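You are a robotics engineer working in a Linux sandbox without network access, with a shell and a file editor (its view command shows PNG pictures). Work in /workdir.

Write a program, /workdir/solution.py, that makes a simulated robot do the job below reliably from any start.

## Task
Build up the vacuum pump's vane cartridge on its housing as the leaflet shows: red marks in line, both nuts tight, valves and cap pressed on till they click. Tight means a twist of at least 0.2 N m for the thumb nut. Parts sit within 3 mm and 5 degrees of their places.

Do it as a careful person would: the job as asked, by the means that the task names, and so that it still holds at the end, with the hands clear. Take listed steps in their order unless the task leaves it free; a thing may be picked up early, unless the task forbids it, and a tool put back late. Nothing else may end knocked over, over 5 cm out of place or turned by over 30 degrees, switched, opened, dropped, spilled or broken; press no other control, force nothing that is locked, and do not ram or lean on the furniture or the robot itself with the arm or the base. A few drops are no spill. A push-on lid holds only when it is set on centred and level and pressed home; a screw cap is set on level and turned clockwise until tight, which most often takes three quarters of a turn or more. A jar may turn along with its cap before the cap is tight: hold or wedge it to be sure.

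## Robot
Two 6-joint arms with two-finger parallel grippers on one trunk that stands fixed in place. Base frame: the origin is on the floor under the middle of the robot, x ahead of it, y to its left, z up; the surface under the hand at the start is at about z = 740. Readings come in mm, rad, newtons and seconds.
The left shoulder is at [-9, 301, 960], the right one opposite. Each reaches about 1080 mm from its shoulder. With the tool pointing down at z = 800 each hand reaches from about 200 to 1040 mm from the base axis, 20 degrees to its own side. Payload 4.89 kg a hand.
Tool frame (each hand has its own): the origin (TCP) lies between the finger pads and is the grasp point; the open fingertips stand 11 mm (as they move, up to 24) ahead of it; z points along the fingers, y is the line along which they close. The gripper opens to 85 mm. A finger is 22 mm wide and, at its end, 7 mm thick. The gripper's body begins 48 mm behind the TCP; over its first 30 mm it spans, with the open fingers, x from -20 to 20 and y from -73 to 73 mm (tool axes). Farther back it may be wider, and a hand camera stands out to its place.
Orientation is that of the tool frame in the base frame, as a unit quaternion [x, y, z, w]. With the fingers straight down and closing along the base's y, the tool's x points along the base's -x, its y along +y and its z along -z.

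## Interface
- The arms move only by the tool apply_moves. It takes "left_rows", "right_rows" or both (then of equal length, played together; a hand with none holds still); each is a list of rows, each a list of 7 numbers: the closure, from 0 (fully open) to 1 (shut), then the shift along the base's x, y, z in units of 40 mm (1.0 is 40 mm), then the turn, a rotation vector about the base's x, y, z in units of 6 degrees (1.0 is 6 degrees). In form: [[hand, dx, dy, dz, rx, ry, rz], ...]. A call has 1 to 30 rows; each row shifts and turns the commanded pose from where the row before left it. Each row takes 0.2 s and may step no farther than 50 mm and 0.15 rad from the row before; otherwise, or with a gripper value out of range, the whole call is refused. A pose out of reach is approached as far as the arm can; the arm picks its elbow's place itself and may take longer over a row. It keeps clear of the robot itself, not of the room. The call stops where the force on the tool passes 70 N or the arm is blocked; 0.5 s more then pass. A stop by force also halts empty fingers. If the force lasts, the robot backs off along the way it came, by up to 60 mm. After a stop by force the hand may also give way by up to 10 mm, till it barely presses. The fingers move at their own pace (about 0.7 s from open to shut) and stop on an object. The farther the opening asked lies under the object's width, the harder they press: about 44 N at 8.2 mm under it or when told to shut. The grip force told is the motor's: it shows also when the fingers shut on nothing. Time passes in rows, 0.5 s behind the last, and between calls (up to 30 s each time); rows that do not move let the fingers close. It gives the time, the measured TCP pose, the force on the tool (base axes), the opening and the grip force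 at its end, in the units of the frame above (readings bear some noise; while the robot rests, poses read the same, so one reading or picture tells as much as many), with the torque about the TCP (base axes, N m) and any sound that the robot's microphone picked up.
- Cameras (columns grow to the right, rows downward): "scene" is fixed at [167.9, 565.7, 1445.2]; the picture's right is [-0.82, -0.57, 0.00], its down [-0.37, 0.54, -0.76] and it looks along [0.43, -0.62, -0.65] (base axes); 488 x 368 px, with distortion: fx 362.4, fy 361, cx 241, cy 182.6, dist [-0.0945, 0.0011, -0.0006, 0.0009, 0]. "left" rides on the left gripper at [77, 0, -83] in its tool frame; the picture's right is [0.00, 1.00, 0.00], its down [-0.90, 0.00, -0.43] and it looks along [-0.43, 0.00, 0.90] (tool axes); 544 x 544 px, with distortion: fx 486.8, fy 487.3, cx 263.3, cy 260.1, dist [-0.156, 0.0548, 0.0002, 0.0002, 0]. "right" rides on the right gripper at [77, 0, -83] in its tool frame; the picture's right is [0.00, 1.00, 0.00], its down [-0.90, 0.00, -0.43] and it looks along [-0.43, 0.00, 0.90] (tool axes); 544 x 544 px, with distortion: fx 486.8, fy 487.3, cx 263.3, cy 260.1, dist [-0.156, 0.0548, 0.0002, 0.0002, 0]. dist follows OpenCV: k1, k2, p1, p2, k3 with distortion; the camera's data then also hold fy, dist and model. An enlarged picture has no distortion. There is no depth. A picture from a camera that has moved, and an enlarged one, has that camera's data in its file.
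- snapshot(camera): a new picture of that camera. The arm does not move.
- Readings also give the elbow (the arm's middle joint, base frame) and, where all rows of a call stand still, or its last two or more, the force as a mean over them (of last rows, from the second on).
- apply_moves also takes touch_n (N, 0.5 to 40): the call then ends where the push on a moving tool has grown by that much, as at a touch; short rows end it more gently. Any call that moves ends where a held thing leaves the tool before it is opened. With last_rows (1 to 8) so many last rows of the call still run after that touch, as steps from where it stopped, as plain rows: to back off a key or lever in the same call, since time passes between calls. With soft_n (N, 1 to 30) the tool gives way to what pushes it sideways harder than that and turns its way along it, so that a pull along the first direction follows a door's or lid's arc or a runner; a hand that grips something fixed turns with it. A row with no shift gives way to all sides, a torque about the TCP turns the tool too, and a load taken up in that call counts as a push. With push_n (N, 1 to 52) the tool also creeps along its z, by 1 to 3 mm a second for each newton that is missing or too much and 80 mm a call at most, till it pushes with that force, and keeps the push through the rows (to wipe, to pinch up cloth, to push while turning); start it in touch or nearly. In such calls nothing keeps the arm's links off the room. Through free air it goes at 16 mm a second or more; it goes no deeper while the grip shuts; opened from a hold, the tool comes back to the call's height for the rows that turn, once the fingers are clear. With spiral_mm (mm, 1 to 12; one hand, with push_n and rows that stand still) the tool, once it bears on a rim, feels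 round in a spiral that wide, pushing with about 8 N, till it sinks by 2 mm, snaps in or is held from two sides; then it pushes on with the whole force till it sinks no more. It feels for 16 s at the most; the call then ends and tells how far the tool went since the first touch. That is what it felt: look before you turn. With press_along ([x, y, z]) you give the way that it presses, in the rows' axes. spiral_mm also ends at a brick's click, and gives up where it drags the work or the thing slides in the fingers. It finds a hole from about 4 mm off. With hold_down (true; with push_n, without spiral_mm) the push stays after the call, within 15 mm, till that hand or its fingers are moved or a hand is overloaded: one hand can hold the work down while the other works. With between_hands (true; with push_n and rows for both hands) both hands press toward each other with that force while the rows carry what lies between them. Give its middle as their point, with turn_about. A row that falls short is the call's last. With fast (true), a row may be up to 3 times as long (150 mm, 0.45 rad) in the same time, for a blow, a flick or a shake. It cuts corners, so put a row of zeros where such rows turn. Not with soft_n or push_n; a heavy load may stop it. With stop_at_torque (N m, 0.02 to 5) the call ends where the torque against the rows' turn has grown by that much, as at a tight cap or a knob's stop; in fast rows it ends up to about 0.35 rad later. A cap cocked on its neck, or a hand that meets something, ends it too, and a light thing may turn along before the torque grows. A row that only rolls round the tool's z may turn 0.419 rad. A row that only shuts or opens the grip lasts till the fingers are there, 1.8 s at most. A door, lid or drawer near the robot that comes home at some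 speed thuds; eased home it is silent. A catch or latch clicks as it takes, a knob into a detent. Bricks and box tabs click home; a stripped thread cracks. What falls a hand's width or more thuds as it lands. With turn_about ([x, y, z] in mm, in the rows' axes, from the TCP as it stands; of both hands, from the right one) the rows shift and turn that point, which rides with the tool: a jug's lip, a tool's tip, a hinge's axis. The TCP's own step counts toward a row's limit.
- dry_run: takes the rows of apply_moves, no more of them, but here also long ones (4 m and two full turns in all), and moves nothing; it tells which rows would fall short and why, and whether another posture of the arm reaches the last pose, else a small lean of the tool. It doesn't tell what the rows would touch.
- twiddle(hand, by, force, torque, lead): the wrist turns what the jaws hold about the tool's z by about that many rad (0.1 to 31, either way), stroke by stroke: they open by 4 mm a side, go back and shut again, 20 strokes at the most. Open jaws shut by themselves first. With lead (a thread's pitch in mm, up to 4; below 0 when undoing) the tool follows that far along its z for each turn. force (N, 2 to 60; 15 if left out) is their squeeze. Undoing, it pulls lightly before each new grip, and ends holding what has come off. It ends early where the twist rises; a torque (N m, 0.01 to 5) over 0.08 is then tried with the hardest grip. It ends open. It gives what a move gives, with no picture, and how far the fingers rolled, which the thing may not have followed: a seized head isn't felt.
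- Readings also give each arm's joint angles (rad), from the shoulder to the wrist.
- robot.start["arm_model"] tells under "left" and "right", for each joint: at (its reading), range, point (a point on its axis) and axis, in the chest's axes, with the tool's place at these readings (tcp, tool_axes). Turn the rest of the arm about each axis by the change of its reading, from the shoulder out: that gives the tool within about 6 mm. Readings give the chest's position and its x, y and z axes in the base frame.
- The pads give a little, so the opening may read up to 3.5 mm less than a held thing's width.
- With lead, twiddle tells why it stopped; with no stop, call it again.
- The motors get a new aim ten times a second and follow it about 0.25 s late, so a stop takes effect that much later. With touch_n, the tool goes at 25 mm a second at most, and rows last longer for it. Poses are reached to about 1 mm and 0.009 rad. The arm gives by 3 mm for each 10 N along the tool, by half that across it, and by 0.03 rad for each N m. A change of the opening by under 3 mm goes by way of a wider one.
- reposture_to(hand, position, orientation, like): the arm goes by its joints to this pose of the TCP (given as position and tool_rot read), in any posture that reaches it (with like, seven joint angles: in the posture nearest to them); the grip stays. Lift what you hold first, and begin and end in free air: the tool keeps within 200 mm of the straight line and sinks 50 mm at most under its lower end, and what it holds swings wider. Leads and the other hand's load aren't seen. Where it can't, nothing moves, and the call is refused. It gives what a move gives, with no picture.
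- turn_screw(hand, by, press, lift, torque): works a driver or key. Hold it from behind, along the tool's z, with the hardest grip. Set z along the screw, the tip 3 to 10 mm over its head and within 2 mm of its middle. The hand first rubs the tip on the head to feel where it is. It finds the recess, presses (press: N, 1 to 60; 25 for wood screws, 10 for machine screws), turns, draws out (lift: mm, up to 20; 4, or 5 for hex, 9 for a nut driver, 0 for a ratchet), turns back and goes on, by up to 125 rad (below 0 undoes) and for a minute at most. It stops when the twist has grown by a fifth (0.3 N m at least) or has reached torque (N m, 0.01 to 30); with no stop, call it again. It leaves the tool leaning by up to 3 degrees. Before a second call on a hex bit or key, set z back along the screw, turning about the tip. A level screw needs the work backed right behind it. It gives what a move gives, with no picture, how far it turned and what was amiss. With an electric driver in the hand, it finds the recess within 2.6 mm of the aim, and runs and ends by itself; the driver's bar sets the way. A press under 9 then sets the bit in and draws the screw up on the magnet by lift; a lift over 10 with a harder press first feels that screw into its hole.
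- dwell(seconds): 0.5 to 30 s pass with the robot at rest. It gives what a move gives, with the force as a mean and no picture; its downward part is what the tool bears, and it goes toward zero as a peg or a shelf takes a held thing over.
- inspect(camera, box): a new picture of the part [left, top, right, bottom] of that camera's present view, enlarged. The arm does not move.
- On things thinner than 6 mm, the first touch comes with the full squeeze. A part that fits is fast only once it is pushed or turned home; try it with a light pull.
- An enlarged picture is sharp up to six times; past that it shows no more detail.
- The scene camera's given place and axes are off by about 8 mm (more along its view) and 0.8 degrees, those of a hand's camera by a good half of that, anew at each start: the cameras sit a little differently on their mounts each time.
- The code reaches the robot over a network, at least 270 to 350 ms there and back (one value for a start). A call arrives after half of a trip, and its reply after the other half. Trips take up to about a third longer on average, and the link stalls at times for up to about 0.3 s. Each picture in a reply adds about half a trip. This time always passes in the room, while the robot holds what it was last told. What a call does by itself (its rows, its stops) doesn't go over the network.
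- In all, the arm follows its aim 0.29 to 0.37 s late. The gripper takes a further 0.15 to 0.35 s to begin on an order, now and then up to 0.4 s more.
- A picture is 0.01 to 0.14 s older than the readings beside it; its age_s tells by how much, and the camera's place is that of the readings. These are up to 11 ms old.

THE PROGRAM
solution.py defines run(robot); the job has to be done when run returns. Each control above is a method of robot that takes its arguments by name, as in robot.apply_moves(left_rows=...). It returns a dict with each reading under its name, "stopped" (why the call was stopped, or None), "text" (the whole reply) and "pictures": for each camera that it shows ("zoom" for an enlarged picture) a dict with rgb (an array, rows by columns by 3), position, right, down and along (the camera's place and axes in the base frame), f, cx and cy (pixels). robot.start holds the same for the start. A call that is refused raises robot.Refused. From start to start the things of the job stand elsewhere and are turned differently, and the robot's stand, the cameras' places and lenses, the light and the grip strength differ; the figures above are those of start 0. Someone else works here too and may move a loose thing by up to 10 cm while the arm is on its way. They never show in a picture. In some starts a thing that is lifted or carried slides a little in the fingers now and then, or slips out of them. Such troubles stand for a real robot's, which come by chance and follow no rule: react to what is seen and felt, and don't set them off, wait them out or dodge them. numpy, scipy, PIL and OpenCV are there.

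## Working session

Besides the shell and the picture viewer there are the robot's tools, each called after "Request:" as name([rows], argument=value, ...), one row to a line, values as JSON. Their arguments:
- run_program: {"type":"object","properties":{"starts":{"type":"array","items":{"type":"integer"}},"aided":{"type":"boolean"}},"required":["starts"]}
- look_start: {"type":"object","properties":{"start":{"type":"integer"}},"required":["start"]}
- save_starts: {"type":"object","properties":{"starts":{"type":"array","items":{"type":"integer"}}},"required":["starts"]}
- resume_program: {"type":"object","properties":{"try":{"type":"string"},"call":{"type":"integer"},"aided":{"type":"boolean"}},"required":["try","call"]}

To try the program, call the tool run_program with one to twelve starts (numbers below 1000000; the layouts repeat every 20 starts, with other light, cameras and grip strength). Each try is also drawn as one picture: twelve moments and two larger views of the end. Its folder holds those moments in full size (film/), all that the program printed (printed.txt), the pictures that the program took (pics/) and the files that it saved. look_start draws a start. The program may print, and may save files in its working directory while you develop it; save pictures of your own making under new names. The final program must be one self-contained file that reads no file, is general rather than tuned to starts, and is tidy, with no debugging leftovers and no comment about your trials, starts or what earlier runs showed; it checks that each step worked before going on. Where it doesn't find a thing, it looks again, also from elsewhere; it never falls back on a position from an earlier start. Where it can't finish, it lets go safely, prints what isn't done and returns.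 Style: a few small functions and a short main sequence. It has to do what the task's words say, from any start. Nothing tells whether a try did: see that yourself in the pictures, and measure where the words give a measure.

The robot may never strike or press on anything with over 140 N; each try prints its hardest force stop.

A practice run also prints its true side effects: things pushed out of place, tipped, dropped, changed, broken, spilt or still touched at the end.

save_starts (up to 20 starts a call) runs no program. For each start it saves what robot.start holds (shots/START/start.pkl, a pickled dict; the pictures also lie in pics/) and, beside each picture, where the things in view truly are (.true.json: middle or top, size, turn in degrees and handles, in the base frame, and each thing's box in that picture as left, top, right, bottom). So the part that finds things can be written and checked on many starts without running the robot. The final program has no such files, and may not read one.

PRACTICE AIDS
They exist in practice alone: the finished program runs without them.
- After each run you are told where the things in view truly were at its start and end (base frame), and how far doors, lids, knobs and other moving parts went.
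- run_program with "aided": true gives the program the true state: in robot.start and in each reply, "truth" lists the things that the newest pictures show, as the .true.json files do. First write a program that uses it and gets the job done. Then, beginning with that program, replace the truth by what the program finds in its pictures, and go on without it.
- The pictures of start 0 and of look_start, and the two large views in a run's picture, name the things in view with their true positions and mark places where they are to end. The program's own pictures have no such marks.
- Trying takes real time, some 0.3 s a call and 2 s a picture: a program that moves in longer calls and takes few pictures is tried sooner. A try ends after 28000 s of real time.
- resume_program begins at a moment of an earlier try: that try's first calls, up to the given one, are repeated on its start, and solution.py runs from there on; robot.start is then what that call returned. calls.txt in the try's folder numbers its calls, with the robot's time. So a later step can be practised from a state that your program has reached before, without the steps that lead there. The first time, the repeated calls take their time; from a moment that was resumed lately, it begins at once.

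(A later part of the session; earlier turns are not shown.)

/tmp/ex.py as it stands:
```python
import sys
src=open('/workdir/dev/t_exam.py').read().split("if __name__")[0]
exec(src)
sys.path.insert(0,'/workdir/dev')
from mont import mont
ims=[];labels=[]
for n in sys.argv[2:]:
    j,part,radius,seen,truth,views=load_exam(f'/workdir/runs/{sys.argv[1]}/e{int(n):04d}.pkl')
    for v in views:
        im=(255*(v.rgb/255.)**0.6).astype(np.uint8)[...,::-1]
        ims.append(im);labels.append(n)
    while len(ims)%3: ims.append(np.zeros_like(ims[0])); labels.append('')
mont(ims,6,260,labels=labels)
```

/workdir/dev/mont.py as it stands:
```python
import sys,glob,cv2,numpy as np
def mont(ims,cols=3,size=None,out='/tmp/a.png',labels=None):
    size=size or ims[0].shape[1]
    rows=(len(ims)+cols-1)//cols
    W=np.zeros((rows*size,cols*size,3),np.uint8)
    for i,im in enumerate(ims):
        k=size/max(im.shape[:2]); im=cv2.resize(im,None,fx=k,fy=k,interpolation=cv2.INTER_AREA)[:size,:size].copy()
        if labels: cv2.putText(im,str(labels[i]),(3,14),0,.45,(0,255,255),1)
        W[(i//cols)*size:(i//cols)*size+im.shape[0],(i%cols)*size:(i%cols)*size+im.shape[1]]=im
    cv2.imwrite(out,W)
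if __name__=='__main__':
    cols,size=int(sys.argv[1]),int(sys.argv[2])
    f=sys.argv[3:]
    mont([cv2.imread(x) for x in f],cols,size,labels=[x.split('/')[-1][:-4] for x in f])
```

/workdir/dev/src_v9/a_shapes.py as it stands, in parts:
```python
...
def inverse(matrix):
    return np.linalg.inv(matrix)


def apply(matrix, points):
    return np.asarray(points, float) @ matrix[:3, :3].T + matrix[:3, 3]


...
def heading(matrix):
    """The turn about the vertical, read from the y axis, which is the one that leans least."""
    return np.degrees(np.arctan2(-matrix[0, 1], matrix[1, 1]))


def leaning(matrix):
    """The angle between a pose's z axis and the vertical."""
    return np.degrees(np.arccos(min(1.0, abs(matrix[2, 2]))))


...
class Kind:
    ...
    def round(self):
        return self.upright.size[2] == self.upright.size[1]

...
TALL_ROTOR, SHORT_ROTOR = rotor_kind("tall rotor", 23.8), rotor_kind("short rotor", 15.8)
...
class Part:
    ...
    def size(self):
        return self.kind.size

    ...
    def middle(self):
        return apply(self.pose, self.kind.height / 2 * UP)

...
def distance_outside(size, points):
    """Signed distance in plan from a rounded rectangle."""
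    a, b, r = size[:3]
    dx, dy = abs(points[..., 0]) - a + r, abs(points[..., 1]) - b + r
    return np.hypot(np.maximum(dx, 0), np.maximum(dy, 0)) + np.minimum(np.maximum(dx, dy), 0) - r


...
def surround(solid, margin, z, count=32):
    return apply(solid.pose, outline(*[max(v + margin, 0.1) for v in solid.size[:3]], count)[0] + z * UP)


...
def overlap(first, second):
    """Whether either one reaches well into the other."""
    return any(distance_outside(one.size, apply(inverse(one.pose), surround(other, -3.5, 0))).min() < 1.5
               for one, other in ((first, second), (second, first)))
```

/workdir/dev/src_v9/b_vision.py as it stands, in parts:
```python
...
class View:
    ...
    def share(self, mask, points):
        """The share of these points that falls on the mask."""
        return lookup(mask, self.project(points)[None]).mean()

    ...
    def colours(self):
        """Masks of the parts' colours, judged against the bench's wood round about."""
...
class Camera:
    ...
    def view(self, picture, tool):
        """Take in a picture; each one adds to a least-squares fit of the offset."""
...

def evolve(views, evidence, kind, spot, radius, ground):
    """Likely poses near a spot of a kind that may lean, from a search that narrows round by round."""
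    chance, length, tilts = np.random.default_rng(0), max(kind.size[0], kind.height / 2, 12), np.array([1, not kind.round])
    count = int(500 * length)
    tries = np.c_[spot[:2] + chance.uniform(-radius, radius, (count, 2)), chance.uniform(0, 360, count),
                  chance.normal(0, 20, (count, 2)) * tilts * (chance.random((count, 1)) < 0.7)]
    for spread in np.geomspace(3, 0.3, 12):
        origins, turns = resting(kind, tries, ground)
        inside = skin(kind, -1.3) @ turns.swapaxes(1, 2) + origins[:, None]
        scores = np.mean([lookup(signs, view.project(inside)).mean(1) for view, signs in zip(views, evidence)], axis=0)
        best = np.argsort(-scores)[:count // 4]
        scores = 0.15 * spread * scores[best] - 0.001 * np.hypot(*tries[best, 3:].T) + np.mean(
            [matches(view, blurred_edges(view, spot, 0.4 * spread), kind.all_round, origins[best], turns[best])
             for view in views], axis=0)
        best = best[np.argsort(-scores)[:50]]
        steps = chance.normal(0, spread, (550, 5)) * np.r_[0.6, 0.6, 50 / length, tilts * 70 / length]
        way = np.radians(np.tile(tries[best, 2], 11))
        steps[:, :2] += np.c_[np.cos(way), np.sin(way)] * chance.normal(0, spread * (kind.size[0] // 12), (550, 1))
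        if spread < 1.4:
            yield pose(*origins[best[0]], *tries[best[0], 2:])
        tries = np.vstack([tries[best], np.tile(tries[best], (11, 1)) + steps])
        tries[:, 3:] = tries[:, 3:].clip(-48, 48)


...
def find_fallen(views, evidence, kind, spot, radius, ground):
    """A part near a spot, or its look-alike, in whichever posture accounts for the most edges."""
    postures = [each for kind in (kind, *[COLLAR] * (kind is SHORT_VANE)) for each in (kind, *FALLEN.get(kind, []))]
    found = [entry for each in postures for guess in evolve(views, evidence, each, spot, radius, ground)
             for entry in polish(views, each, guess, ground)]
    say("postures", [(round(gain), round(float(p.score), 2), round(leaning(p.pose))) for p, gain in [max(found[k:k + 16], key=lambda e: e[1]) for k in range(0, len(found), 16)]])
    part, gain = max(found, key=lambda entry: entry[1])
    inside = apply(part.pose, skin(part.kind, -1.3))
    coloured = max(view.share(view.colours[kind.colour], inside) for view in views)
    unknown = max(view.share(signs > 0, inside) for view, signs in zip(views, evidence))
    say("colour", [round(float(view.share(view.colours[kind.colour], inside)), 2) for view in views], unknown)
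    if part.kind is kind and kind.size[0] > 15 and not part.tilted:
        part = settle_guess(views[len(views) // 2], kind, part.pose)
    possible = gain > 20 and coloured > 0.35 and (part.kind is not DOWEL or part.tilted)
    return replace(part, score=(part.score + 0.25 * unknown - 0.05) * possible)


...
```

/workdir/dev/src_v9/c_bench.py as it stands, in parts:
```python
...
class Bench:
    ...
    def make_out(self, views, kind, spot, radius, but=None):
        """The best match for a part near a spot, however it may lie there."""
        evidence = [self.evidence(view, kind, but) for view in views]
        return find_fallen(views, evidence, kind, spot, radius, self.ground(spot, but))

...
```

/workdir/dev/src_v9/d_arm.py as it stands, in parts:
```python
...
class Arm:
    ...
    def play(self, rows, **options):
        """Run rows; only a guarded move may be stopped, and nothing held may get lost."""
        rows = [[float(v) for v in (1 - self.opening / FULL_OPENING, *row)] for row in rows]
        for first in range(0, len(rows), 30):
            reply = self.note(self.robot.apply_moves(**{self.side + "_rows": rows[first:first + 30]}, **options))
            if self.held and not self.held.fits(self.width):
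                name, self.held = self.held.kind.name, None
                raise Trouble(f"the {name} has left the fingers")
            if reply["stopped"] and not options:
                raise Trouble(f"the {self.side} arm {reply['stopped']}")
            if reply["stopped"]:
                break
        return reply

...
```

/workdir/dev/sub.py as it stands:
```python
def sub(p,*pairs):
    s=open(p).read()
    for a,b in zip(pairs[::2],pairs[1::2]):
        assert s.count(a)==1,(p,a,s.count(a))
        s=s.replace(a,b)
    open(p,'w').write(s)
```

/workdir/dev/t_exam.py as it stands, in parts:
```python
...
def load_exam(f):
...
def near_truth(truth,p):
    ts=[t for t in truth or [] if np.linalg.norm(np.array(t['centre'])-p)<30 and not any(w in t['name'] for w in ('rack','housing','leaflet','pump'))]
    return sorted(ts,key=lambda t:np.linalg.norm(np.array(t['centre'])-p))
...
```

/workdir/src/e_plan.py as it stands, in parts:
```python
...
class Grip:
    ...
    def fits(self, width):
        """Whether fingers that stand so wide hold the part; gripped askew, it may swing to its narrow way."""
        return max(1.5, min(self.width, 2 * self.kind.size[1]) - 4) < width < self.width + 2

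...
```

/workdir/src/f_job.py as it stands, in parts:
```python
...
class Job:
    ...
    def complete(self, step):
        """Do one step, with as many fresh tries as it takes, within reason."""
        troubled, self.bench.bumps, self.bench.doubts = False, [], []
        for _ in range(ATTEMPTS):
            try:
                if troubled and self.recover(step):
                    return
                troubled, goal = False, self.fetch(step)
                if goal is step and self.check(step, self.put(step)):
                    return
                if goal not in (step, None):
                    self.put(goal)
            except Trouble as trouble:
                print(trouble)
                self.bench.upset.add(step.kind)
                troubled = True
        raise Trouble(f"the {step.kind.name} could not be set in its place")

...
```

View /tmp/a.png

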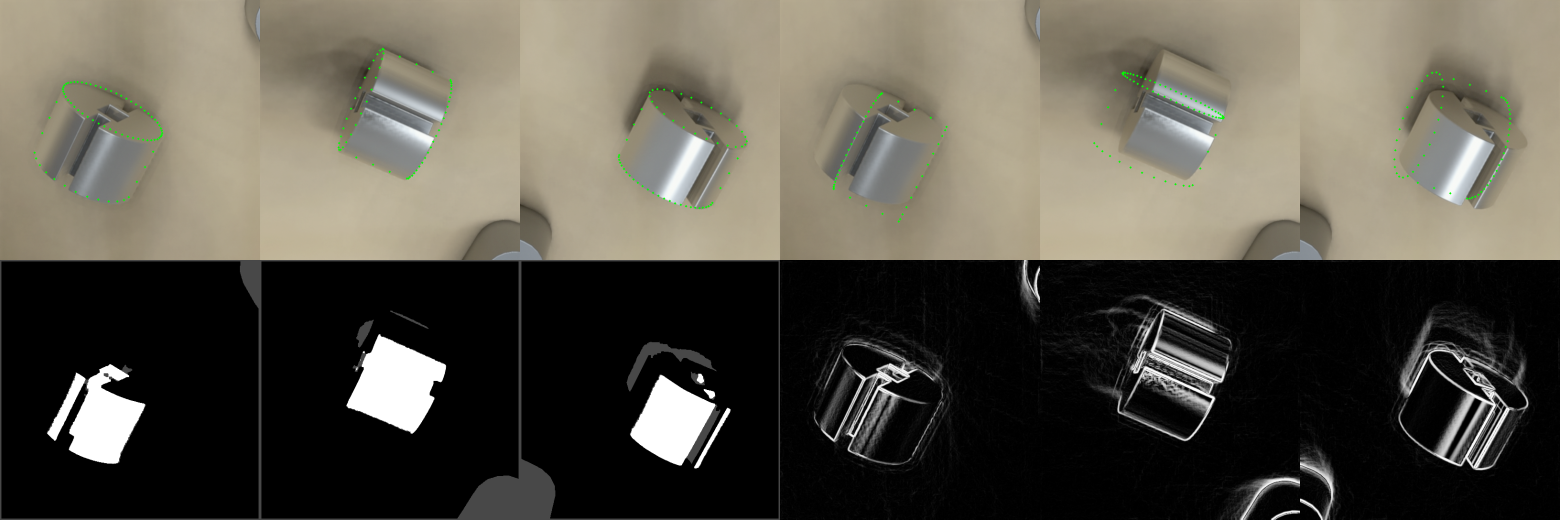

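```bash
cd /workdir && export OMP_NUM_THREADS=1 OPENBLAS_NUM_THREADS=1 && grep -H 'examined .* rotor' runs/0[12]*/printed.txt | sed 's/printed.txt://; s/runs\///' | cut -c1-190
```

```text
016_start110/c175 388s examined short rotor [688.6  417.93 747.32] 8 35.40 [679.69 414.49 757.12] 0 0.00 [e175] T:[([656.0, 238.0, 748.0], 0)]
016_start110/c185 415s examined short rotor [655.58 237.6  747.32] 8 15.80 [656.68 237.92 747.32] 0 0.99 [e185] T:[([656.0, 238.0, 748.0], 0)]
016_start110/c201 455s examined short rotor [666.41 231.98 747.32] 8 15.80 [666.97 232.59 747.32] 0 0.99 [e201] T:[([667.0, 233.0, 748.0], 0)]
016_start110/c217 493s examined short rotor [670.1  228.75 747.32] 8 15.80 [670.53 229.31 747.32] 0 0.95 [e217] T:[([670.0, 230.0, 748.0], 0)]
016_start113/c86 193s examined tall rotor [539.55 161.51 751.88] 8 23.80 [540.38 161.42 751.88] 0 0.97 [e86] T:[([541.0, 161.0, 752.0], 0)]
016_start118/c86 185s examined tall rotor [628.69 110.4  751.39] 8 23.80 [629.27 110.76 751.39] 0 0.92 [e86] T:[([629.0, 110.0, 752.0], 0)]
017_start120/c147 368s examined short rotor [680.89 147.56 747.37] 8 15.80 [681.35 147.94 747.37] 0 0.94 [e147] T:[([660.0, 210.0, 748.0], 0)]
017_start120/c319 849s examined tall rotor [778.15 -55.72 751.37] 8 23.80 [778.98 -55.41 751.37] 0 0.80 [e319] T:[([780.0, -56.0, 752.0], 0)]
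017_start125/c278 788s examined tall rotor [502.83   6.12 751.1 ] 8 23.80 [503.41   6.62 751.1 ] 0 0.97 [e278] T:[([503.0, 6.0, 752.0], 0)]
017_start126/c101 234s examined short rotor [620.06  -6.42 747.58] 8 15.80 [620.47  -6.34 747.58] 0 0.91 [e101] T:[([621.0, -6.0, 748.0], 0)]
017_start126/c417 1018s examined tall rotor [816.95 228.44 751.58] 8 23.80 [817.71 228.68 751.58] 0 0.92 [e417] T:[([818.0, 228.0, 752.0], 0)]
017_start128/c193 520s examined short rotor [837.36 -31.58 745.15] 16.85 35.40 [834.63 -40.75 757.85] 0 0.63 [e193] T:[([835.0, -40.0, 758.0], 90)]
017_start128/c199 541s examined short rotor [834.63 -40.75 757.85] 8 35.40 [834.79 -40.54 757.85] 0 0.61 [e199] T:[([835.0, -40.0, 758.0], 90)]
017_start128/c214 590s examined short rotor [ 505.27 -149.71  757.85] 8 35.40 [ 506.06 -146.83  757.85] 0 0.71 [e214] T:[([506.0, -147.0, 758.0], 90)]
017_start128/c231 641s examined short rotor [ 490.27 -149.67  748.05] 8 15.80 [ 490.49 -150.09  748.05] 0 0.94 [e231] T:[([491.0, -150.0, 748.0], 0)]
017_start131/c291 819s examined short rotor [713.    21.56 747.8 ] 8 15.80 [713.62  21.84 747.8 ] 0 0.96 [e291] T:[([714.0, 22.0, 748.0], 0)]
017_start131/c312 867s examined tall rotor [796.46 -55.73 751.8 ] 8 23.80 [797.18 -55.76 751.8 ] 0 0.89 [e312] T:[([797.0, -56.0, 752.0], 0)]
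017_start134/c218 496s examined short rotor [758.61  55.63 747.36] 8 15.80 [758.82  56.02 747.36] 0 0.82 [e218] T:[([759.0, 56.0, 748.0], 0)]
017_start134/c320 754s examined tall rotor [671.8   51.76 751.36] 8 23.80 [672.91  51.92 751.36] 0 0.84 [e320] T:[([673.0, 52.0, 752.0], 0)]
017_start137/c411 1070s examined tall rotor [585.16 208.88 751.86] 8 23.80 [585.65 209.01 751.86] 0 0.91 [e411] T:[([586.0, 209.0, 752.0], 0)]
017_start138/c90 212s examined tall rotor [682.98 129.73 751.79] 8 23.80 [683.42 129.88 751.79] 0 0.90 [e90] T:[([684.0, 130.0, 752.0], 0)]
017_start139/c118 315s examined tall rotor [687.03  37.49 751.29] 8 23.80 [687.69  37.17 751.29] 0 0.86 [e118] T:[([688.0, 37.0, 752.0], 0)]
018_start147/c95 222s examined tall rotor [ 473.85 -147.14  754.47] 16 35.40 [ 458.04 -164.38  760.27] 0 -0.00 [e95] T:[]
018_start147/c105 249s examined tall rotor [ 489.49 -231.94  754.47] 8 23.80 [ 490.1  -231.93  754.47] 0 0.97 [e105] T:[]
018_start150/c86 194s examined tall rotor [695.18  83.57 751.11] 8 23.80 [696.03  83.83 751.11] 0 0.81 [e86] T:[]
019_start162/c82 181s examined tall rotor [ 633.44 -138.07  751.08] 16 35.40 [ 657.09 -117.74  757.7 ] 10 0.00 [e82] T:[]
019_start162/c92 207s examined tall rotor [626.19 -75.42 751.08] 8 23.80 [627.04 -75.12 751.08] 0 0.87 [e92] T:[]
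019_start163/c85 192s examined tall rotor [552.43 240.76 751.75] 16 35.40 [572.65 246.55 757.55] 0 0.00 [e85] T:[]
019_start163/c95 219s examined tall rotor [599.98 283.59 751.75] 8 23.80 [600.05 284.18 751.75] 0 0.93 [e95] T:[]
019_start172/c185 420s examined short rotor [695.25 108.92 747.2 ] 8 15.80 [695.74 109.28 747.2 ] 0 0.99 [e185] T:[]
019_start177/c85 195s examined tall rotor [588.02 202.59 751.28] 16 35.40 [571.04 181.03 758.71] 21 0.00 [e85] T:[]
019_start177/c95 222s examined tall rotor [649.28 229.29 751.28] 8 23.80 [650.05 230.26 751.28] 0 0.95 [e95] T:[]
022_start1016/c89 166s examined tall rotor [834.78  90.36 744.76] 16.85 23.80 [834.78  90.36 744.76] 0 0 [e89] T:[]
022_start1016/c95 183s examined tall rotor [835.56  82.19 751.66] 8 23.80 [835.56  82.19 751.66] 0 0 [e95] T:[]
022_start1016/c112 218s examined tall rotor [838.61  66.41 744.76] 16.85 23.80 [835.54  83.   751.66] 0 0.97 [e112] T:[]
022_start1016/c112 218s examined tall rotor [835.54  83.   751.66] 8 23.80 [835.54  83.   751.66] 0 0 [e112] T:[]
022_start1016/c130 259s examined tall rotor [838.65  66.27 744.76] 16.85 23.80 [835.46  83.06 751.66] 0 0.96 [e130] T:[]
022_start1016/c130 259s examined tall rotor [835.46  83.06 751.66] 8 23.80 [835.46  83.06 751.66] 0 0 [e130] T:[]
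022_start1016/c148 299s examined tall rotor [838.77  66.58 744.76] 16.85 23.80 [835.28  82.82 751.66] 0 0.94 [e148] T:[]
022_start1016/c148 299s examined tall rotor [835.28  82.82 751.66] 8 23.80 [835.28  82.82 751.66] 0 0 [e148] T:[]
022_start1016/c166 339s examined tall rotor [838.57  66.67 744.76] 16.85 23.80 [835.52  82.82 751.66] 0 0.95 [e166] T:[]
022_start1016/c166 339s examined tall rotor [835.52  82.82 751.66] 8 23.80 [835.52  82.82 751.66] 0 0 [e166] T:[]
022_start1016/c184 379s examined tall rotor [838.35  66.39 744.76] 16.85 23.80 [835.22  82.97 751.66] 0 0.93 [e184] T:[]
022_start1016/c184 379s examined tall rotor [835.22  82.97 751.66] 8 23.80 [835.22  82.97 751.66] 0 0 [e184] T:[]
022_start1016/c202 419s examined tall rotor [838.44  66.35 744.76] 16.85 23.80 [835.27  82.94 751.66] 0 0.94 [e202] T:[]
022_start1016/c202 419s examined tall rotor [835.27  82.94 751.66] 8 23.80 [835.27  82.94 751.66] 0 0 [e202] T:[]
022_start1016/c220 459s examined tall rotor [838.58  66.62 744.76] 16.85 23.80 [835.49  82.98 751.66] 0 0.95 [e220] T:[]
022_start1016/c220 459s examined tall rotor [835.49  82.98 751.66] 8 23.80 [835.49  82.98 751.66] 0 0 [e220] T:[]
022_start1016/c238 498s examined tall rotor [838.63  66.32 744.76] 16.85 23.80 [835.68  82.92 751.66] 0 0.95 [e238] T:[]
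022_start1016/c238 498s examined tall rotor [835.68  82.92 751.66] 8 23.80 [835.68  82.92 751.66] 0 0 [e238] T:[]
022_start1016/c256 539s examined tall rotor [838.52  66.54 744.76] 16.85 23.80 [835.4   83.01 751.66] 0 0.96 [e256] T:[]
022_start1016/c256 539s examined tall rotor [835.4   83.01 751.66] 8 23.80 [835.4   83.01 751.66] 0 0 [e256] T:[]
022_start1016/c274 578s examined tall rotor [838.52  66.48 744.76] 16.85 23.80 [835.38  82.82 751.66] 0 0.92 [e274] T:[]
022_start1016/c274 578s examined tall rotor [835.38  82.82 751.66] 8 23.80 [835.38  82.82 751.66] 0 0 [e274] T:[]
022_start1016/c292 618s examined tall rotor [838.52  66.57 744.76] 16.85 23.80 [835.38  83.24 751.66] 0 0.93 [e292] T:[]
022_start1016/c292 618s examined tall rotor [835.38  83.24 751.66] 8 23.80 [835.38  83.24 751.66] 0 0 [e292] T:[]
022_start1016/c310 658s examined tall rotor [838.6   66.28 744.76] 16.85 23.80 [835.5   83.03 751.66] 0 0.92 [e310] T:[]
022_start1016/c310 658s examined tall rotor [835.5   83.03 751.66] 8 23.80 [835.5   83.03 751.66] 0 0 [e310] T:[]
022_start1016/c328 698s examined tall rotor [838.48  66.59 744.76] 16.85 23.80 [835.72  82.94 751.66] 0 0.94 [e328] T:[]
022_start1016/c328 698s examined tall rotor [835.72  82.94 751.66] 8 23.80 [835.72  82.94 751.66] 0 0 [e328] T:[]
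022_start1016/c346 738s examined tall rotor [838.5   66.53 744.76] 16.85 23.80 [835.53  82.92 751.66] 0 0.92 [e346] T:[]
022_start1016/c346 738s examined tall rotor [835.53  82.92 751.66] 8 23.80 [835.53  82.92 751.66] 0 0 [e346] T:[]
022_start160/c187 386s examined short rotor [686.07  51.68 747.06] 8 15.80 [686.52  52.34 747.06] 0 0.92 [e187] T:[]
022_start182/c109 207s examined tall rotor [ 628.57 -161.1   751.62] 8 23.80 [ 629.29 -161.43  751.62] 0 0.94 [e109] T:[]
022_start182/c125 239s examined tall rotor [ 628.55 -158.86  751.62] 8 23.80 [ 629.19 -159.46  751.62] 0 0.94 [e125] T:[]
022_start186/c87 162s examined tall rotor [805.33 231.54 751.4 ] 16 35.40 [797.45 248.08 757.2 ] 0 -0.00 [e87] T:[]
022_start186/c97 183s examined tall rotor [735.84 222.13 751.4 ] 8 23.80 [736.36 222.24 751.4 ] 0 0.87 [e97] T:[]
022_start188/c167 349s examined short rotor [779.31 -44.28 747.7 ] 8 15.80 [779.42 -43.17 747.7 ] 0 0.74 [e167] T:[]
022_start199/c170 361s examined short rotor [671.8  138.16 747.49] 8 15.80 [672.29 138.61 747.49] 0 0.99 [e170] T:[]
023_start1016/c93 172s examined tall rotor [779.65 240.24 751.66] 8 23.80 [780.16 240.47 751.66] 0 0.98 [e93] T:[]
023_start201/c233 510s examined short rotor [715.72 270.67 747.76] 8 15.80 [716.41 271.22 747.76] 0 0.86 [e233] T:[]
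023_start216/c89 173s examined tall rotor [775.7  227.99 751.58] 8 23.80 [776.39 228.38 751.58] 0 0.87 [e89] T:[]
024_start227/c86 156s examined tall rotor [ 475.05 -146.51  751.86] 16 35.40 [ 460.8  -164.16  757.66] 0 -0.00 [e86] T:[]
024_start227/c96 177s examined tall rotor [545.51 -81.12 751.86] 8 23.80 [546.49 -81.18 751.86] 0 0.91 [e96] T:[]
025_start501/c80 153s examined tall rotor [697.98 191.26 751.54] 16 35.40 [688.31 211.52 757.34] 0 -0.00 [e80] T:[([663.0, 250.0, 752.0], 0)]
025_start501/c90 174s examined tall rotor [663.07 249.21 751.54] 8 23.80 [663.72 249.68 751.54] 0 0.92 [e90] T:[([663.0, 250.0, 752.0], 0)]
025_start501/c238 516s examined short rotor [708.37 259.93 747.54] 8 15.80 [708.74 260.66 747.54] 0 0.88 [e238] T:[([708.0, 261.0, 748.0], 0)]
025_start502/c96 169s examined tall rotor [ 488.49 -168.79  744.6 ] 16.85 35.40 [ 488.3  -165.75  757.3 ] 0 0.71 [e96] T:[([488.0, -165.0, 758.0], 90)]
025_start502/c105 189s examined tall rotor [ 474.45 -155.21  744.6 ] 16.85 35.40 [ 488.45 -165.54  757.3 ] 0 0.77 [e105] T:[([488.0, -165.0, 758.0], 90)]
025_start502/c114 209s examined tall rotor [ 485.22 -171.02  744.6 ] 16.85 35.40 [ 488.18 -165.66  757.3 ] 0 0.72 [e114] T:[([488.0, -165.0, 758.0], 90)]
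025_start502/c126 236s examined tall rotor [732.9  -88.51 797.3 ] 8 35.40 [732.13 -77.12 796.21] 3 0.00 [e126] T:[([488.0, -165.0, 758.0], 90)]
025_start502/c135 257s examined tall rotor [ 765.64 -267.74  774.3 ] 8 35.40 [ 766.6  -259.93  775.29] 4 0.00 [e135] T:[([488.0, -165.0, 758.0], 90)]
025_start502/c149 283s examined tall rotor [ 488.49 -168.43  744.6 ] 16.85 35.40 [ 488.2  -165.74  757.3 ] 0 0.70 [e149] T:[([488.0, -165.0, 758.0], 90)]
025_start502/c158 304s examined tall rotor [ 474.62 -155.34  744.6 ] 16.85 35.40 [ 488.4 -165.4  757.3] 0 0.72 [e158] T:[([488.0, -165.0, 758.0], 90)]
025_start502/c167 323s examined tall rotor [ 485.32 -171.    744.6 ] 16.85 35.40 [ 488.19 -165.46  757.3 ] 0 0.68 [e167] T:[([488.0, -165.0, 758.0], 90)]
025_start502/c176 343s examined tall rotor [ 500.46 -170.82  744.6 ] 16.85 35.40 [ 487.94 -165.38  757.3 ] 0 0.78 [e176] T:[([488.0, -165.0, 758.0], 90)]
025_start502/c182 360s examined tall rotor [ 487.94 -165.38  757.3 ] 8 35.40 [ 488.36 -165.25  757.3 ] 0 0.71 [e182] T:[([488.0, -165.0, 758.0], 90)]
025_start502/c198 396s examined tall rotor [535.84 -89.82 757.3 ] 8 35.40 [532.64 -90.01 757.3 ] 0 0.85 [e198] T:[([533.0, -90.0, 758.0], 90)]
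025_start502/c214 439s examined tall rotor [520.84 -59.82 751.5 ] 8 23.80 [521.84 -60.3  751.5 ] 0 0.93 [e214] T:[([522.0, -61.0, 752.0], 180)]
025_start503/c188 414s examined tall rotor [494.38 251.   744.59] 16.85 35.40 [493.62 240.41 757.29] 0 0.64 [e188] T:[([493.0, 240.0, 758.0], 90)]
025_start503/c194 431s examined tall rotor [493.62 240.41 757.29] 8 35.40 [493.54 240.01 757.29] 0 0.60 [e194] T:[([493.0, 240.0, 758.0], 90)]
025_start503/c210 479s examined tall rotor [476.05 105.28 751.49] 8 23.80 [477.75 104.66 751.49] 0 0.99 [e210] T:[([478.0, 105.0, 752.0], 0)]
025_start503/c228 518s examined tall rotor [525.48  48.78 744.59] 16.85 35.40 [518.85  44.96 759.75] 11 0.00 [e228] T:[([515.0, 50.0, 758.0], 90)]
025_start503/c239 545s examined tall rotor [527.96  46.5  744.59] 16.85 35.40 [518.84  45.01 758.21] 10 0.00 [e239] T:[([515.0, 50.0, 758.0], 90)]
025_start503/c252 580s examined tall rotor [518.59  32.13 744.59] 16.85 35.40 [518.97  45.52 758.93] 10 0.00 [e252] T:[([515.0, 50.0, 758.0], 90)]
025_start503/c268 614s examined tall rotor [566.67 -29.14 744.59] 16.85 35.40 [572.21 -22.   757.29] 0 0.00 [e268] T:[([515.0, 50.0, 758.0], 90)]
025_start503/c277 636s examined tall rotor [733.93 -87.37 797.29] 8 35.40 [732.13 -77.51 797.69] 3 0.00 [e277] T:[([515.0, 50.0, 758.0], 90)]
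025_start503/c287 657s examined tall rotor [675.07 -48.81 769.29] 8 35.40 [683.64 -49.72 795.39] 0 0.00 [e287] T:[([515.0, 50.0, 758.0], 90)]
025_start503/c295 678s examined tall rotor [416.21   2.46 751.49] 8 23.80 [416.81   6.91 751.49] 0 0.00 [e295] T:[([515.0, 50.0, 758.0], 90)]
025_start503/c306 702s examined tall rotor [535.65  57.24 744.59] 16.85 35.40 [521.11  44.56 755.95] 5 0.00 [e306] T:[([515.0, 50.0, 758.0], 90)]
025_start503/c322 742s examined tall rotor [518.76  32.16 744.59] 16.85 35.40 [518.75  45.54 759.25] 10 0.00 [e322] T:[([515.0, 50.0, 758.0], 90)]
025_start503/c335 770s examined tall rotor [566.81 -28.85 744.59] 16.85 35.40 [571.68 -21.48 757.29] 0 0.00 [e335] T:[([515.0, 50.0, 758.0], 90)]
025_start503/c344 792s examined tall rotor [733.78 -87.74 797.29] 8 35.40 [732.02 -71.05 796.61] 3 0.00 [e344] T:[([515.0, 50.0, 758.0], 90)]
025_start503/c350 810s examined tall rotor [675.47 -84.37 769.29] 8 35.40 [676.07 -76.42 767.19] 4 0.58 [e350] T:[([515.0, 50.0, 758.0], 90)]
025_start503/c356 827s examined tall rotor [675.21 -44.39 769.29] 8 35.40 [676.03 -47.37 768.38] 3 0.00 [e356] T:[([515.0, 50.0, 758.0], 90)]
025_start503/c362 844s examined tall rotor [676.07 -76.42 767.19] 8 35.40 [684.51 -75.87 796.59] 2 0.00 [e362] T:[([515.0, 50.0, 758.0], 90)]
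025_start503/c397 920s examined tall rotor [675.07 -80.18 769.29] 8 35.40 [676.2  -72.57 766.03] 4 0.00 [e397] T:[([515.0, 50.0, 758.0], 90)]
025_start503/c405 941s examined tall rotor [416.17   2.68 751.49] 8 23.80 [416.49   7.4  751.49] 0 0.00 [e405] T:[([515.0, 50.0, 758.0], 90)]
025_start504/c107 207s examined tall rotor [724.65  72.22 751.46] 8 23.80 [724.67  72.73 751.46] 0 0.84 [e107] T:[([725.0, 72.0, 752.0], 0)]
025_start507/c197 420s examined short rotor [840.77 109.88 747.16] 8 15.80 [841.61 110.06 747.16] 0 0.87 [e197] T:[([841.0, 110.0, 748.0], 0)]
025_start509/c179 405s examined short rotor [521.02 177.95 747.96] 16 35.40 [508.66 187.1  756.54] 0 -0.00 [e179] T:[([422.0, 174.0, 748.0], 0)]
025_start509/c189 427s examined short rotor [421.44 173.74 747.96] 8 15.80 [421.51 173.91 747.96] 0 0.92 [e189] T:[([422.0, 174.0, 748.0], 0)]
```

```bash
cd /workdir && export OMP_NUM_THREADS=1 OPENBLAS_NUM_THREADS=1 && cp -r src dev/src_v10 && cat > /tmp/r2.py <<'EOF'
import sys
exec(open('/workdir/dev/t_exam.py').read().split("if __name__")[0])
j,part,radius,seen,truth,views=load_exam('/workdir/runs/025_start502/e0096.pkl')
for p in j.bench.parts:
    if overlap(p,seen): print(p.kind.name,p.middle,heading(p.pose),p.score)
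print([(t['name'],t['centre']) for t in truth if np.linalg.norm(np.array(t['centre'])-seen.middle)<80])
EOF
python3 /tmp/r2.py; python3 /tmp/ex.py 025_start502 96 198; ls runs/0[12]*/e*.pkl | wc -l
```

```text
end cover [ 468.27 -216.14  745.6 ] -52.24542662352162 0.8171449281347001
[('tall rotor', [488.0, -165.0, 758.0]), ('end cover', [468.0, -218.0, 749.0])]
1400
```

View /tmp/a.png

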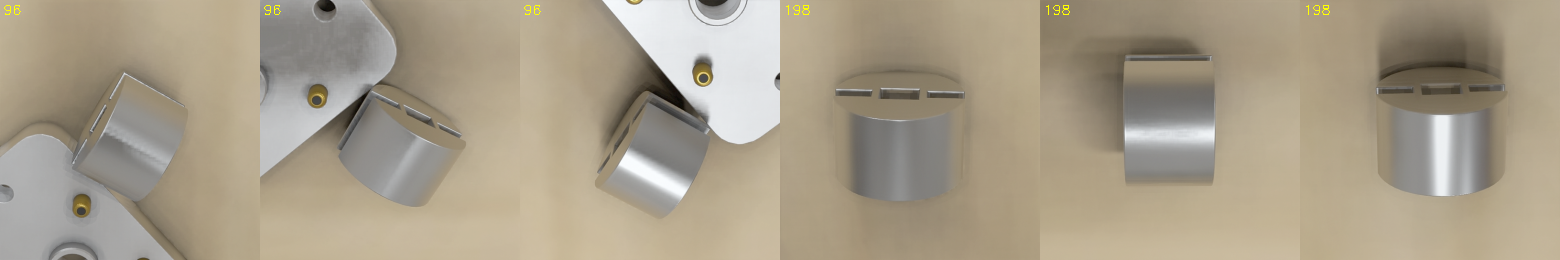

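```bash
cd /workdir && export OMP_NUM_THREADS=1 OPENBLAS_NUM_THREADS=1 && python3 - <<'EOF'
exec(open('dev/sub.py').read())
sub('src/a_shapes.py',
'''    return any(distance_outside(one.size, apply(inverse(one.pose), surround(other, -3.5, 0))).min() < 1.5
               for one, other in ((first, second), (second, first)))''',
'''    cores = [surround(solid, -max(3.5, solid.size[1] / 3), 0) for solid in (second, first)]
    return any(distance_outside(solid.size, apply(inverse(solid.pose), core)).min() < 1.5
               for solid, core in zip((first, second), cores))''')
sub('src/b_vision.py',
'''        best = best[np.argsort(-scores)[:50]]
''',
'''        best = best[np.argsort(-scores)]
        best = best[varied(tries[best, 2], 12 if spread > 1.2 else 50)[:50]]
''',
'''def evolve(''',
'''def varied(yaws, most):
    """The order of a ranking in which no direction is let have more than a few of the first places."""
    sectors = np.eye(6)[np.int32(yaws // 30) % 6]
    return np.argsort((sectors * sectors.cumsum(0)).sum(1) > most, kind="stable")


def evolve(''')
EOF
cat > /tmp/r3.py <<'EOF'
import sys
exec(open('/workdir/dev/t_exam.py').read().split("if __name__")[0])
cases={'017_start128':[193,199,214],'025_start502':[96,105,114,149,167,176,198],'025_start503':[188,194,228,239,252,306,322,268,350]}
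def say(*a,**k):
    if a[0] in('postures','colour'): print(*a[1:],end=' ')
for d,ns in cases.items():
  for n in ns:
    j,part,radius,seen,truth,views=load_exam(f'/workdir/runs/{d}/e{n:04d}.pkl')
    t0=time.time(); new=j.bench.make_out(views,part.kind.upright,part.middle,radius,part)
    t=[t for t in truth if t['name']==part.kind.name][0]
    print(d,n,f'{seen.score:.2f} -> {new.score:.2f}',(new.middle-t['centre']).round(1),round(time.time()-t0,1),flush=True)
EOF
python3 /tmp/r3.py
```

```text
[(-15, 0.24, 0), (59, 0.59, 0)] [0.67, 0.54, 0.67] 0.375 017_start128 193 0.63 -> 0.63 [-0.4 -0.8 -0.2] 1.5
[(-13, 0.31, 3), (58, 0.57, 0)] [0.71, 0.58, 0.67] 0.375 017_start128 199 0.61 -> 0.61 [-0.2 -0.5 -0.2] 1.6
[(-31, 0.25, 10), (59, 0.67, 0)] [0.29, 0.5, 0.29] 0.5 017_start128 214 0.71 -> 0.75 [ 0.2 -0.3 -0.2] 1.6
[(-18, 0.27, 0), (55, 0.58, 0)] [0.66, 0.72, 0.66] 0.6875 025_start502 96 0.71 -> 0.70 [ 0.3 -0.7 -0.7] 1.6
[(-16, 0.32, 8), (65, 0.65, 0)] [0.59, 0.66, 0.75] 0.65625 025_start502 105 0.77 -> 0.77 [ 0.5 -0.5 -0.7] 1.5
[(-18, 0.32, 3), (60, 0.6, 0)] [0.72, 0.72, 0.72] 0.6875 025_start502 114 0.72 -> 0.72 [ 0.2 -0.7 -0.7] 1.5
[(-15, 0.28, 0), (56, 0.57, 0)] [0.72, 0.72, 0.69] 0.6875 025_start502 149 0.70 -> 0.69 [ 0.2 -0.7 -0.7] 1.5
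[(-21, 0.24, 0), (51, 0.66, 1)] [0.72, 0.72, 0.75] 0.6875 025_start502 167 0.68 -> 0.78 [ 0.2 -0.4 -0.4] 1.5
[(-16, 0.26, 0), (62, 0.65, 0)] [0.62, 0.72, 0.75] 0.71875 025_start502 176 0.78 -> 0.78 [-0.1 -0.4 -0.7] 1.5
[(-32, 0.21, 15), (69, 0.76, 0)] [0.38, 0.53, 0.38] 0.53125 025_start502 198 0.85 -> 0.85 [-0.4 -0.  -0.7] 1.6
[(-24, 0.22, 0), (57, 0.6, 0)] [0.44, 0.5, 0.44] 0.5 025_start503 188 0.64 -> 0.67 [ 0.6  0.3 -0.7] 1.5
[(-29, 0.19, 0), (31, 0.56, 0)] [0.47, 0.47, 0.44] 0.46875 025_start503 194 0.60 -> 0.63 [0.4 0.2 0.3] 1.5
[(-29, 0.23, 21), (31, 0.51, 0)] [0.38, 0.41, 0.34] 0.40625 025_start503 228 0.00 -> 0.56 [-0.2 -0.  -0.7] 1.5
[(-27, 0.25, 21), (24, 0.47, 0)] [0.31, 0.41, 0.34] 0.40625 025_start503 239 0.00 -> 0.53 [-0.3 -0.1 -0.7] 1.5
[(-26, 0.25, 21), (24, 0.49, 0)] [0.34, 0.41, 0.31] 0.40625 025_start503 252 0.00 -> 0.54 [-0.2 -0.2 -0.7] 1.5
[(-26, 0.23, 20), (37, 0.49, 0)] [0.25, 0.41, 0.28] 0.4375 025_start503 306 0.00 -> 0.55 [-0.3  0.2 -0.7] 1.5
[(-27, 0.24, 20), (36, 0.49, 0)] [0.38, 0.5, 0.25] 0.5 025_start503 322 0.00 -> 0.57 [-0.2  0.1 -0.7] 1.5
[(-47, 0.11, 3), (-30, 0.16, 0)] [0.09, 0.06, 0.09] 0.09375 025_start503 268 0.00 -> 0.00 [ 57.3 -72.   -0.7] 1.5
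[(-39, 0.16, 1), (17, 0.64, 4)] [0.59, 0.78, 0.59] 0.0 025_start503 350 0.58 -> 0.00 [ 161.1 -125.9    9.1] 1.6
```

```bash
cd /workdir && export OMP_NUM_THREADS=1 OPENBLAS_NUM_THREADS=1 && python3 - <<'EOF'
exec(open('dev/sub.py').read())
sub('src/b_vision.py',
'''    coloured = max(view.share(view.colours[kind.colour], inside) for view in views)
    unknown = max(view.share(signs > 0, inside) for view, signs in zip(views, evidence))
''',
'''    full = 0.55 if kind in (TALL_ROTOR, SHORT_ROTOR) else 1.0  # much of a rotor mirrors the wood
    coloured = max(view.share(view.colours[kind.colour], inside) for view in views) / full
    unknown = min(1.0, max(view.share(signs > 0, inside) for view, signs in zip(views, evidence)) / full)
''')
sub('src/d_arm.py',
'''            if self.held and not self.held.fits(self.width):
''',
'''            if self.held and (not self.held.fits(self.width) or "left the tool" in (reply["stopped"] or "")):
''')
sub('src/f_job.py',
'''        troubled, self.bench.bumps, self.bench.doubts = False, [], []
''',
'''        troubled, self.bench.bumps, self.bench.doubts, self.arm.latched = False, [], [], False
''')
EOF
grep -h 'left the tool' runs/02[2-5]*/printed.txt | sed 's/^c[0-9]* [0-9]*s//' | sed 's/[0-9]\+/N/g' | sort | uniq -c
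cat > /tmp/r4.py <<'EOF'
import sys,random
exec(open('/workdir/dev/t_exam.py').read().split("if __name__")[0])
fs=sorted(glob.glob('/workdir/runs/02[345]*/e*.pkl')); random.seed(1); random.shuffle(fs)
fs=fs[:400][int(sys.argv[1])::2]; n=0
for f in fs:
    j,part,radius,seen,truth,views=load_exam(f)
    if not views: continue
    new=j.bench.make_out(views,part.kind.upright,part.middle,radius,part); n+=1
    a,b=seen.score>=.55,new.score>=.55
    if a!=b or (a and (seen.kind is not new.kind or np.linalg.norm(seen.middle-new.middle)>1.0 or seen.tilted!=new.tilted)):
        ts=near_truth(truth,new.middle); t=ts[0] if ts else None
        print(f[-22:-4],part.kind.name,f'{seen.score:.2f} h{seen.kind.height} l{leaning(seen.pose):.0f} -> {new.score:.2f} h{new.kind.height} l{leaning(new.pose):.0f}',seen.middle.round(1),new.middle.round(1),t and (t['name'],t['centre'],t.get('tilt')),flush=True)
print(n)
EOF
(timeout 570 python3 /tmp/r4.py 0 > /tmp/o0 & timeout 570 python3 /tmp/r4.py 1 > /tmp/o1; wait); cat /tmp/o0 /tmp/o1
```

```text
      3    ! apply_moves stopped in row N (left hand): the held thing left the tool; the commanded pose is now the measured one [('heard', 'thud')] 
      6    ! apply_moves stopped in row N (left hand): the held thing left the tool; the commanded pose is now the measured one [] 
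     12    ! apply_moves stopped in row N (right hand): the held thing left the tool; the commanded pose is now the measured one [('heard', 'thud')] 
      1    ! apply_moves stopped in row N (right hand): the held thing left the tool; the commanded pose is now the measured one [('heard', 'thud, thud')] 
     23    ! apply_moves stopped in row N (right hand): the held thing left the tool; the commanded pose is now the measured one [] 
      1 the left arm stopped in row N (left hand): the held thing left the tool; the commanded pose is now the measured one
      4 the right arm stopped in row N (right hand): the held thing left the tool; the commanded pose is now the measured one
024_start238/e0226 short vane 0.66 h12.5 l0 -> 0.66 h15.6 l0 [ 681.8 -118.4  757.3] [ 681.8 -119.5  758.9] None
025_start503/e0239 tall rotor 0.00 h35.4 l10 -> 0.61 h35.4 l0 [518.8  45.  758.2] [514.7  49.9 757.3] ('tall rotor', [515.0, 50.0, 758.0], 90)
025_start503/e0322 tall rotor 0.00 h35.4 l10 -> 0.67 h35.4 l0 [518.7  45.5 759.3] [514.8  50.1 757.3] ('tall rotor', [515.0, 50.0, 758.0], 90)
025_start503/e0350 tall rotor 0.58 h35.4 l4 -> 0.00 h35.4 l4 [676.1 -76.4 767.2] [676.1 -75.9 767.1] None
200
023_start218/e0420 short vane 1.01 h3.9 l53 -> 1.02 h15.6 l47 [ 665.4 -117.2  748.1] [ 665.4 -117.2  748.1] None
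025_start503/e0194 tall rotor 0.60 h35.4 l0 -> 0.73 h35.4 l0 [493.5 240.  757.3] [493.4 240.2 758.3] ('tall rotor', [493.0, 240.0, 758.0], 90)
025_start510/e0559 dowel pin 0.83 h5.0 l0 -> 0.92 h5.0 l0 [ 576.2 -216.9  742.2] [ 576.9 -216.2  742.2] ('dowel pin', [577.0, -216.0, 742.0], 90)
023_start204/e0343 short vane 1.04 h15.6 l0 -> 0.96 h12.5 l0 [696.4  14.2 747.1] [696.5  13.3 745.6] None
025_start503/e0252 tall rotor 0.00 h35.4 l10 -> 0.62 h35.4 l0 [519.   45.5 758.9] [514.8  49.8 757.3] ('tall rotor', [515.0, 50.0, 758.0], 90)
200
```

```bash
cd /workdir && export OMP_NUM_THREADS=1 OPENBLAS_NUM_THREADS=1 && grep -B4 -A4 '^the .* arm stopped .*left the tool' runs/02[2-5]*/printed.txt | sed 's/printed.txt//; s/runs\///' | cut -c1-170; cat > /tmp/r5.py <<'EOF'
import sys
exec(open('/workdir/dev/t_exam.py').read().split("if __name")[0])
def say(*a,**k):
    if a[0] in('postures','colour'): print(*a[1:],end=' ')
for f in sys.argv[1:]:
    j,part,radius,seen,truth,views=load_exam(f'/workdir/runs/{f}.pkl')
    new=j.bench.make_out(views,part.kind.upright,part.middle,radius,part); print(new.middle,heading(new.pose),heading(seen.pose))
EOF
python3 /tmp/r5.py 023_start204/e0343 024_start238/e0226; grep '^c343 ' runs/023_start204/printed.txt; grep '^c226 ' runs/024_start238/printed.txt
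```

```text
023_start201/-c62 115s lowered 0.39 
023_start201/-c66 122s tamped 6.18 
023_start201/-c67 129s wiggled 5.68 
023_start201/-c68 130s   ! apply_moves stopped in row 3 (right hand): the held thing left the tool; the commanded pose is now the measured one [] 
023_start201/:the right arm stopped in row 3 (right hand): the held thing left the tool; the commanded pose is now the measured one
023_start201/-c68 130s recover [716.7 -60.9 828.7] 15.60 
023_start201/-c72 137s check shaft seal False [ 0.24 -0.27  0.26] 0.00 0.35 [v2]
023_start201/-c74 140s search shaft seal [] [[714.0, -60.0, 780.0]] [v3]
023_start201/-c81 154s postures [(70, 0.71, 16), (30, 0.48, 0)] 
--
024_start231/-c287 627s examined short vane [623.91 -70.04 741.86] 8 3.90 [623.9  -69.89 741.86] 0 1.05 [e287] T:[]
024_start231/-c287 627s plan (7.8, 6.25, 0.5, 3.9) [623.9  -69.89 739.91] 15.13 left turn (np.float64(-90.0), np.float64(-120.0)) 
024_start231/-c293 648s gripped 12.20 free 0 room 6.00 grip [-8.2   0.   28.72] 55 25.50 slip [ 0.98 -0.07  1.21] 
024_start231/-c294 651s   ! apply_moves stopped in row 12 (left hand): the held thing left the tool; the commanded pose is now the measured one [('heard', 'thud')] 
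024_start231/:the left arm stopped in row 12 (left hand): the held thing left the tool; the commanded pose is now the measured one
024_start231/-c294 651s recover [604.5 -75.6 914.7] 2.50 
024_start231/-c298 665s lowered -1.04 
024_start231/-c307 686s postures [(-32, 0.0, 0), (-32, 0.0, 0), (-32, 0.0, 0), (-66, 0.0, 0), (-52, 0.0, 0)] 
024_start231/-c307 686s colour [0.0, 0.0, 0.0] 0.00 
--
025_start506/-c64 116s lowered 2.16 
025_start506/-c68 122s tamped 6.86 
025_start506/-c69 129s wiggled 5.86 
025_start506/-c70 130s   ! apply_moves stopped in row 3 (right hand): the held thing left the tool; the commanded pose is now the measured one [] 
025_start506/:the right arm stopped in row 3 (right hand): the held thing left the tool; the commanded pose is now the measured one
025_start506/-c70 130s recover [714.7 -58.4 831.5] 15.80 
025_start506/-c74 137s check shaft seal False [ 0.37 -0.12 -0.31] 0.00 0.36 [v2] T:[([716.0, -60.0, 781.0], 17)]
025_start506/-c76 140s search shaft seal [] [[714.0, -60.0, 779.0]] [v3] T:[([716.0, -60.0, 781.0], 17)]
025_start506/-c83 154s postures [(65, 0.71, 16), (16, 0.39, 0)] 
--
025_start508/-c321 713s examined short vane [ 901.   -411.52  741.25] 8 3.90 [ 900.89 -411.48  741.25] 0 0.88 [e321] T:[([901.0, -411.0, 742.0], 90), ([596.0, 31.0, 742.0
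025_start508/-c321 713s plan (7.8, 6.25, 0.5, 3.9) [ 900.89 -411.48  739.3 ] -35.34 right turn (np.float64(120.0), np.float64(-120.0)) 
025_start508/-c325 728s gripped 12.50 free 0 room 3.60 grip [-8.2   0.   28.72] 55 25.50 slip [0.17 0.27 0.57] 
025_start508/-c326 731s   ! apply_moves stopped in row 11 (right hand): the held thing left the tool; the commanded pose is now the measured one [('heard', 'thud')] 
025_start508/:the right arm stopped in row 11 (right hand): the held thing left the tool; the commanded pose is now the measured one
025_start508/-c326 731s recover [ 820.8 -384.6  912.3] 2.10 
025_start508/-c331 746s lowered -0.38 
025_start508/-c339 763s postures [(21, 0.63, 52), (39, 0.82, 4), (34, 0.74, 59), (3, 0.33, 0), (26, 0.52, 1)] 
025_start508/-c339 763s colour [1.0, 1.0, 1.0] 1.00 
--
025_start511/-c224 538s plan (6.25, 1.95, 0.5, 15.6) [ 854.32 -366.94  739.52] -39.73 right plain (np.float64(-90.0), np.float64(-120.0)) 
025_start511/-c226 546s look short vane 15.60 right [ 854.32 -366.94  739.52] [-0.21  0.08  0.  ] 0.74 [v20]
025_start511/-c229 552s gripped 12.80 free 0 room 6.00 grip [ 0.  -0.  31.3] 0 25.50 slip [ 0.5  -0.27 -1.02] 
025_start511/-c230 557s   ! apply_moves stopped in row 21 (right hand): the held thing left the tool; the commanded pose is now the measured one [('heard', 'thud, thud')]
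025_start511/:the right arm stopped in row 21 (right hand): the held thing left the tool; the commanded pose is now the measured one
025_start511/-c230 557s recover [596.9 -18.3 912.4] 1.80 
025_start511/-c234 565s lowered -0.30 
025_start511/-c242 582s postures [(-32, 0.0, 0), (-32, 0.0, 0), (-32, 0.0, 0), (-66, 0.0, 0), (-71, 0.0, 0)] 
025_start511/-c242 582s colour [0.0, 0.0, 0.0] 0.00 
[(48, 0.76, 0), (4, 0.51, 65), (48, 0.76, 0), (-22, 0.22, 0), (3, 0.42, 8)] [1.0, 0.75, 1.0] 1.0 [696.47  13.31 745.56] 109.714868947556 -69.58227496602221
[(42, 0.71, 0), (12, 0.49, 0), (41, 0.71, 0), (-2, 0.31, 0), (16, 0.54, 1)] [1.0, 0.0, 0.88] 0.0 [ 681.8  -119.55  758.89] 118.98975125563805 116.15014089745259
c343 769s postures [(58, 0.84, 0), (2, 0.43, 62), (48, 0.76, 0), (-22, 0.22, 0), (0, 0.42, 7)] 
c343 769s colour [1.0, 1.0, 1.0] 1.00 
c343 769s examined short vane [696.01  14.91 747.11] 8 15.60 [696.39  14.17 747.11] 0 1.04 [e343] T:[]
c343 769s plan (6.25, 1.95, 0.5, 15.6) [696.39  14.17 739.31] -69.58 right plain direct 
c226 512s postures [(42, 0.71, 0), (13, 0.49, 0), (42, 0.71, 0), (-2, 0.31, 0), (9, 0.44, 0)] 
c226 512s colour [1.0, 0.0, 0.96] 0.00 
c226 512s examined short vane [ 682.02 -119.27  758.89] 8 12.50 [ 681.85 -118.42  757.34] 0 0.66 [e226] T:[]
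c226 512s plan (7.8, 1.95, 0.5, 12.5) [ 681.85 -118.42  751.09] 116.15 right plain (np.float64(0.0), np.float64(-135.0)) 
```

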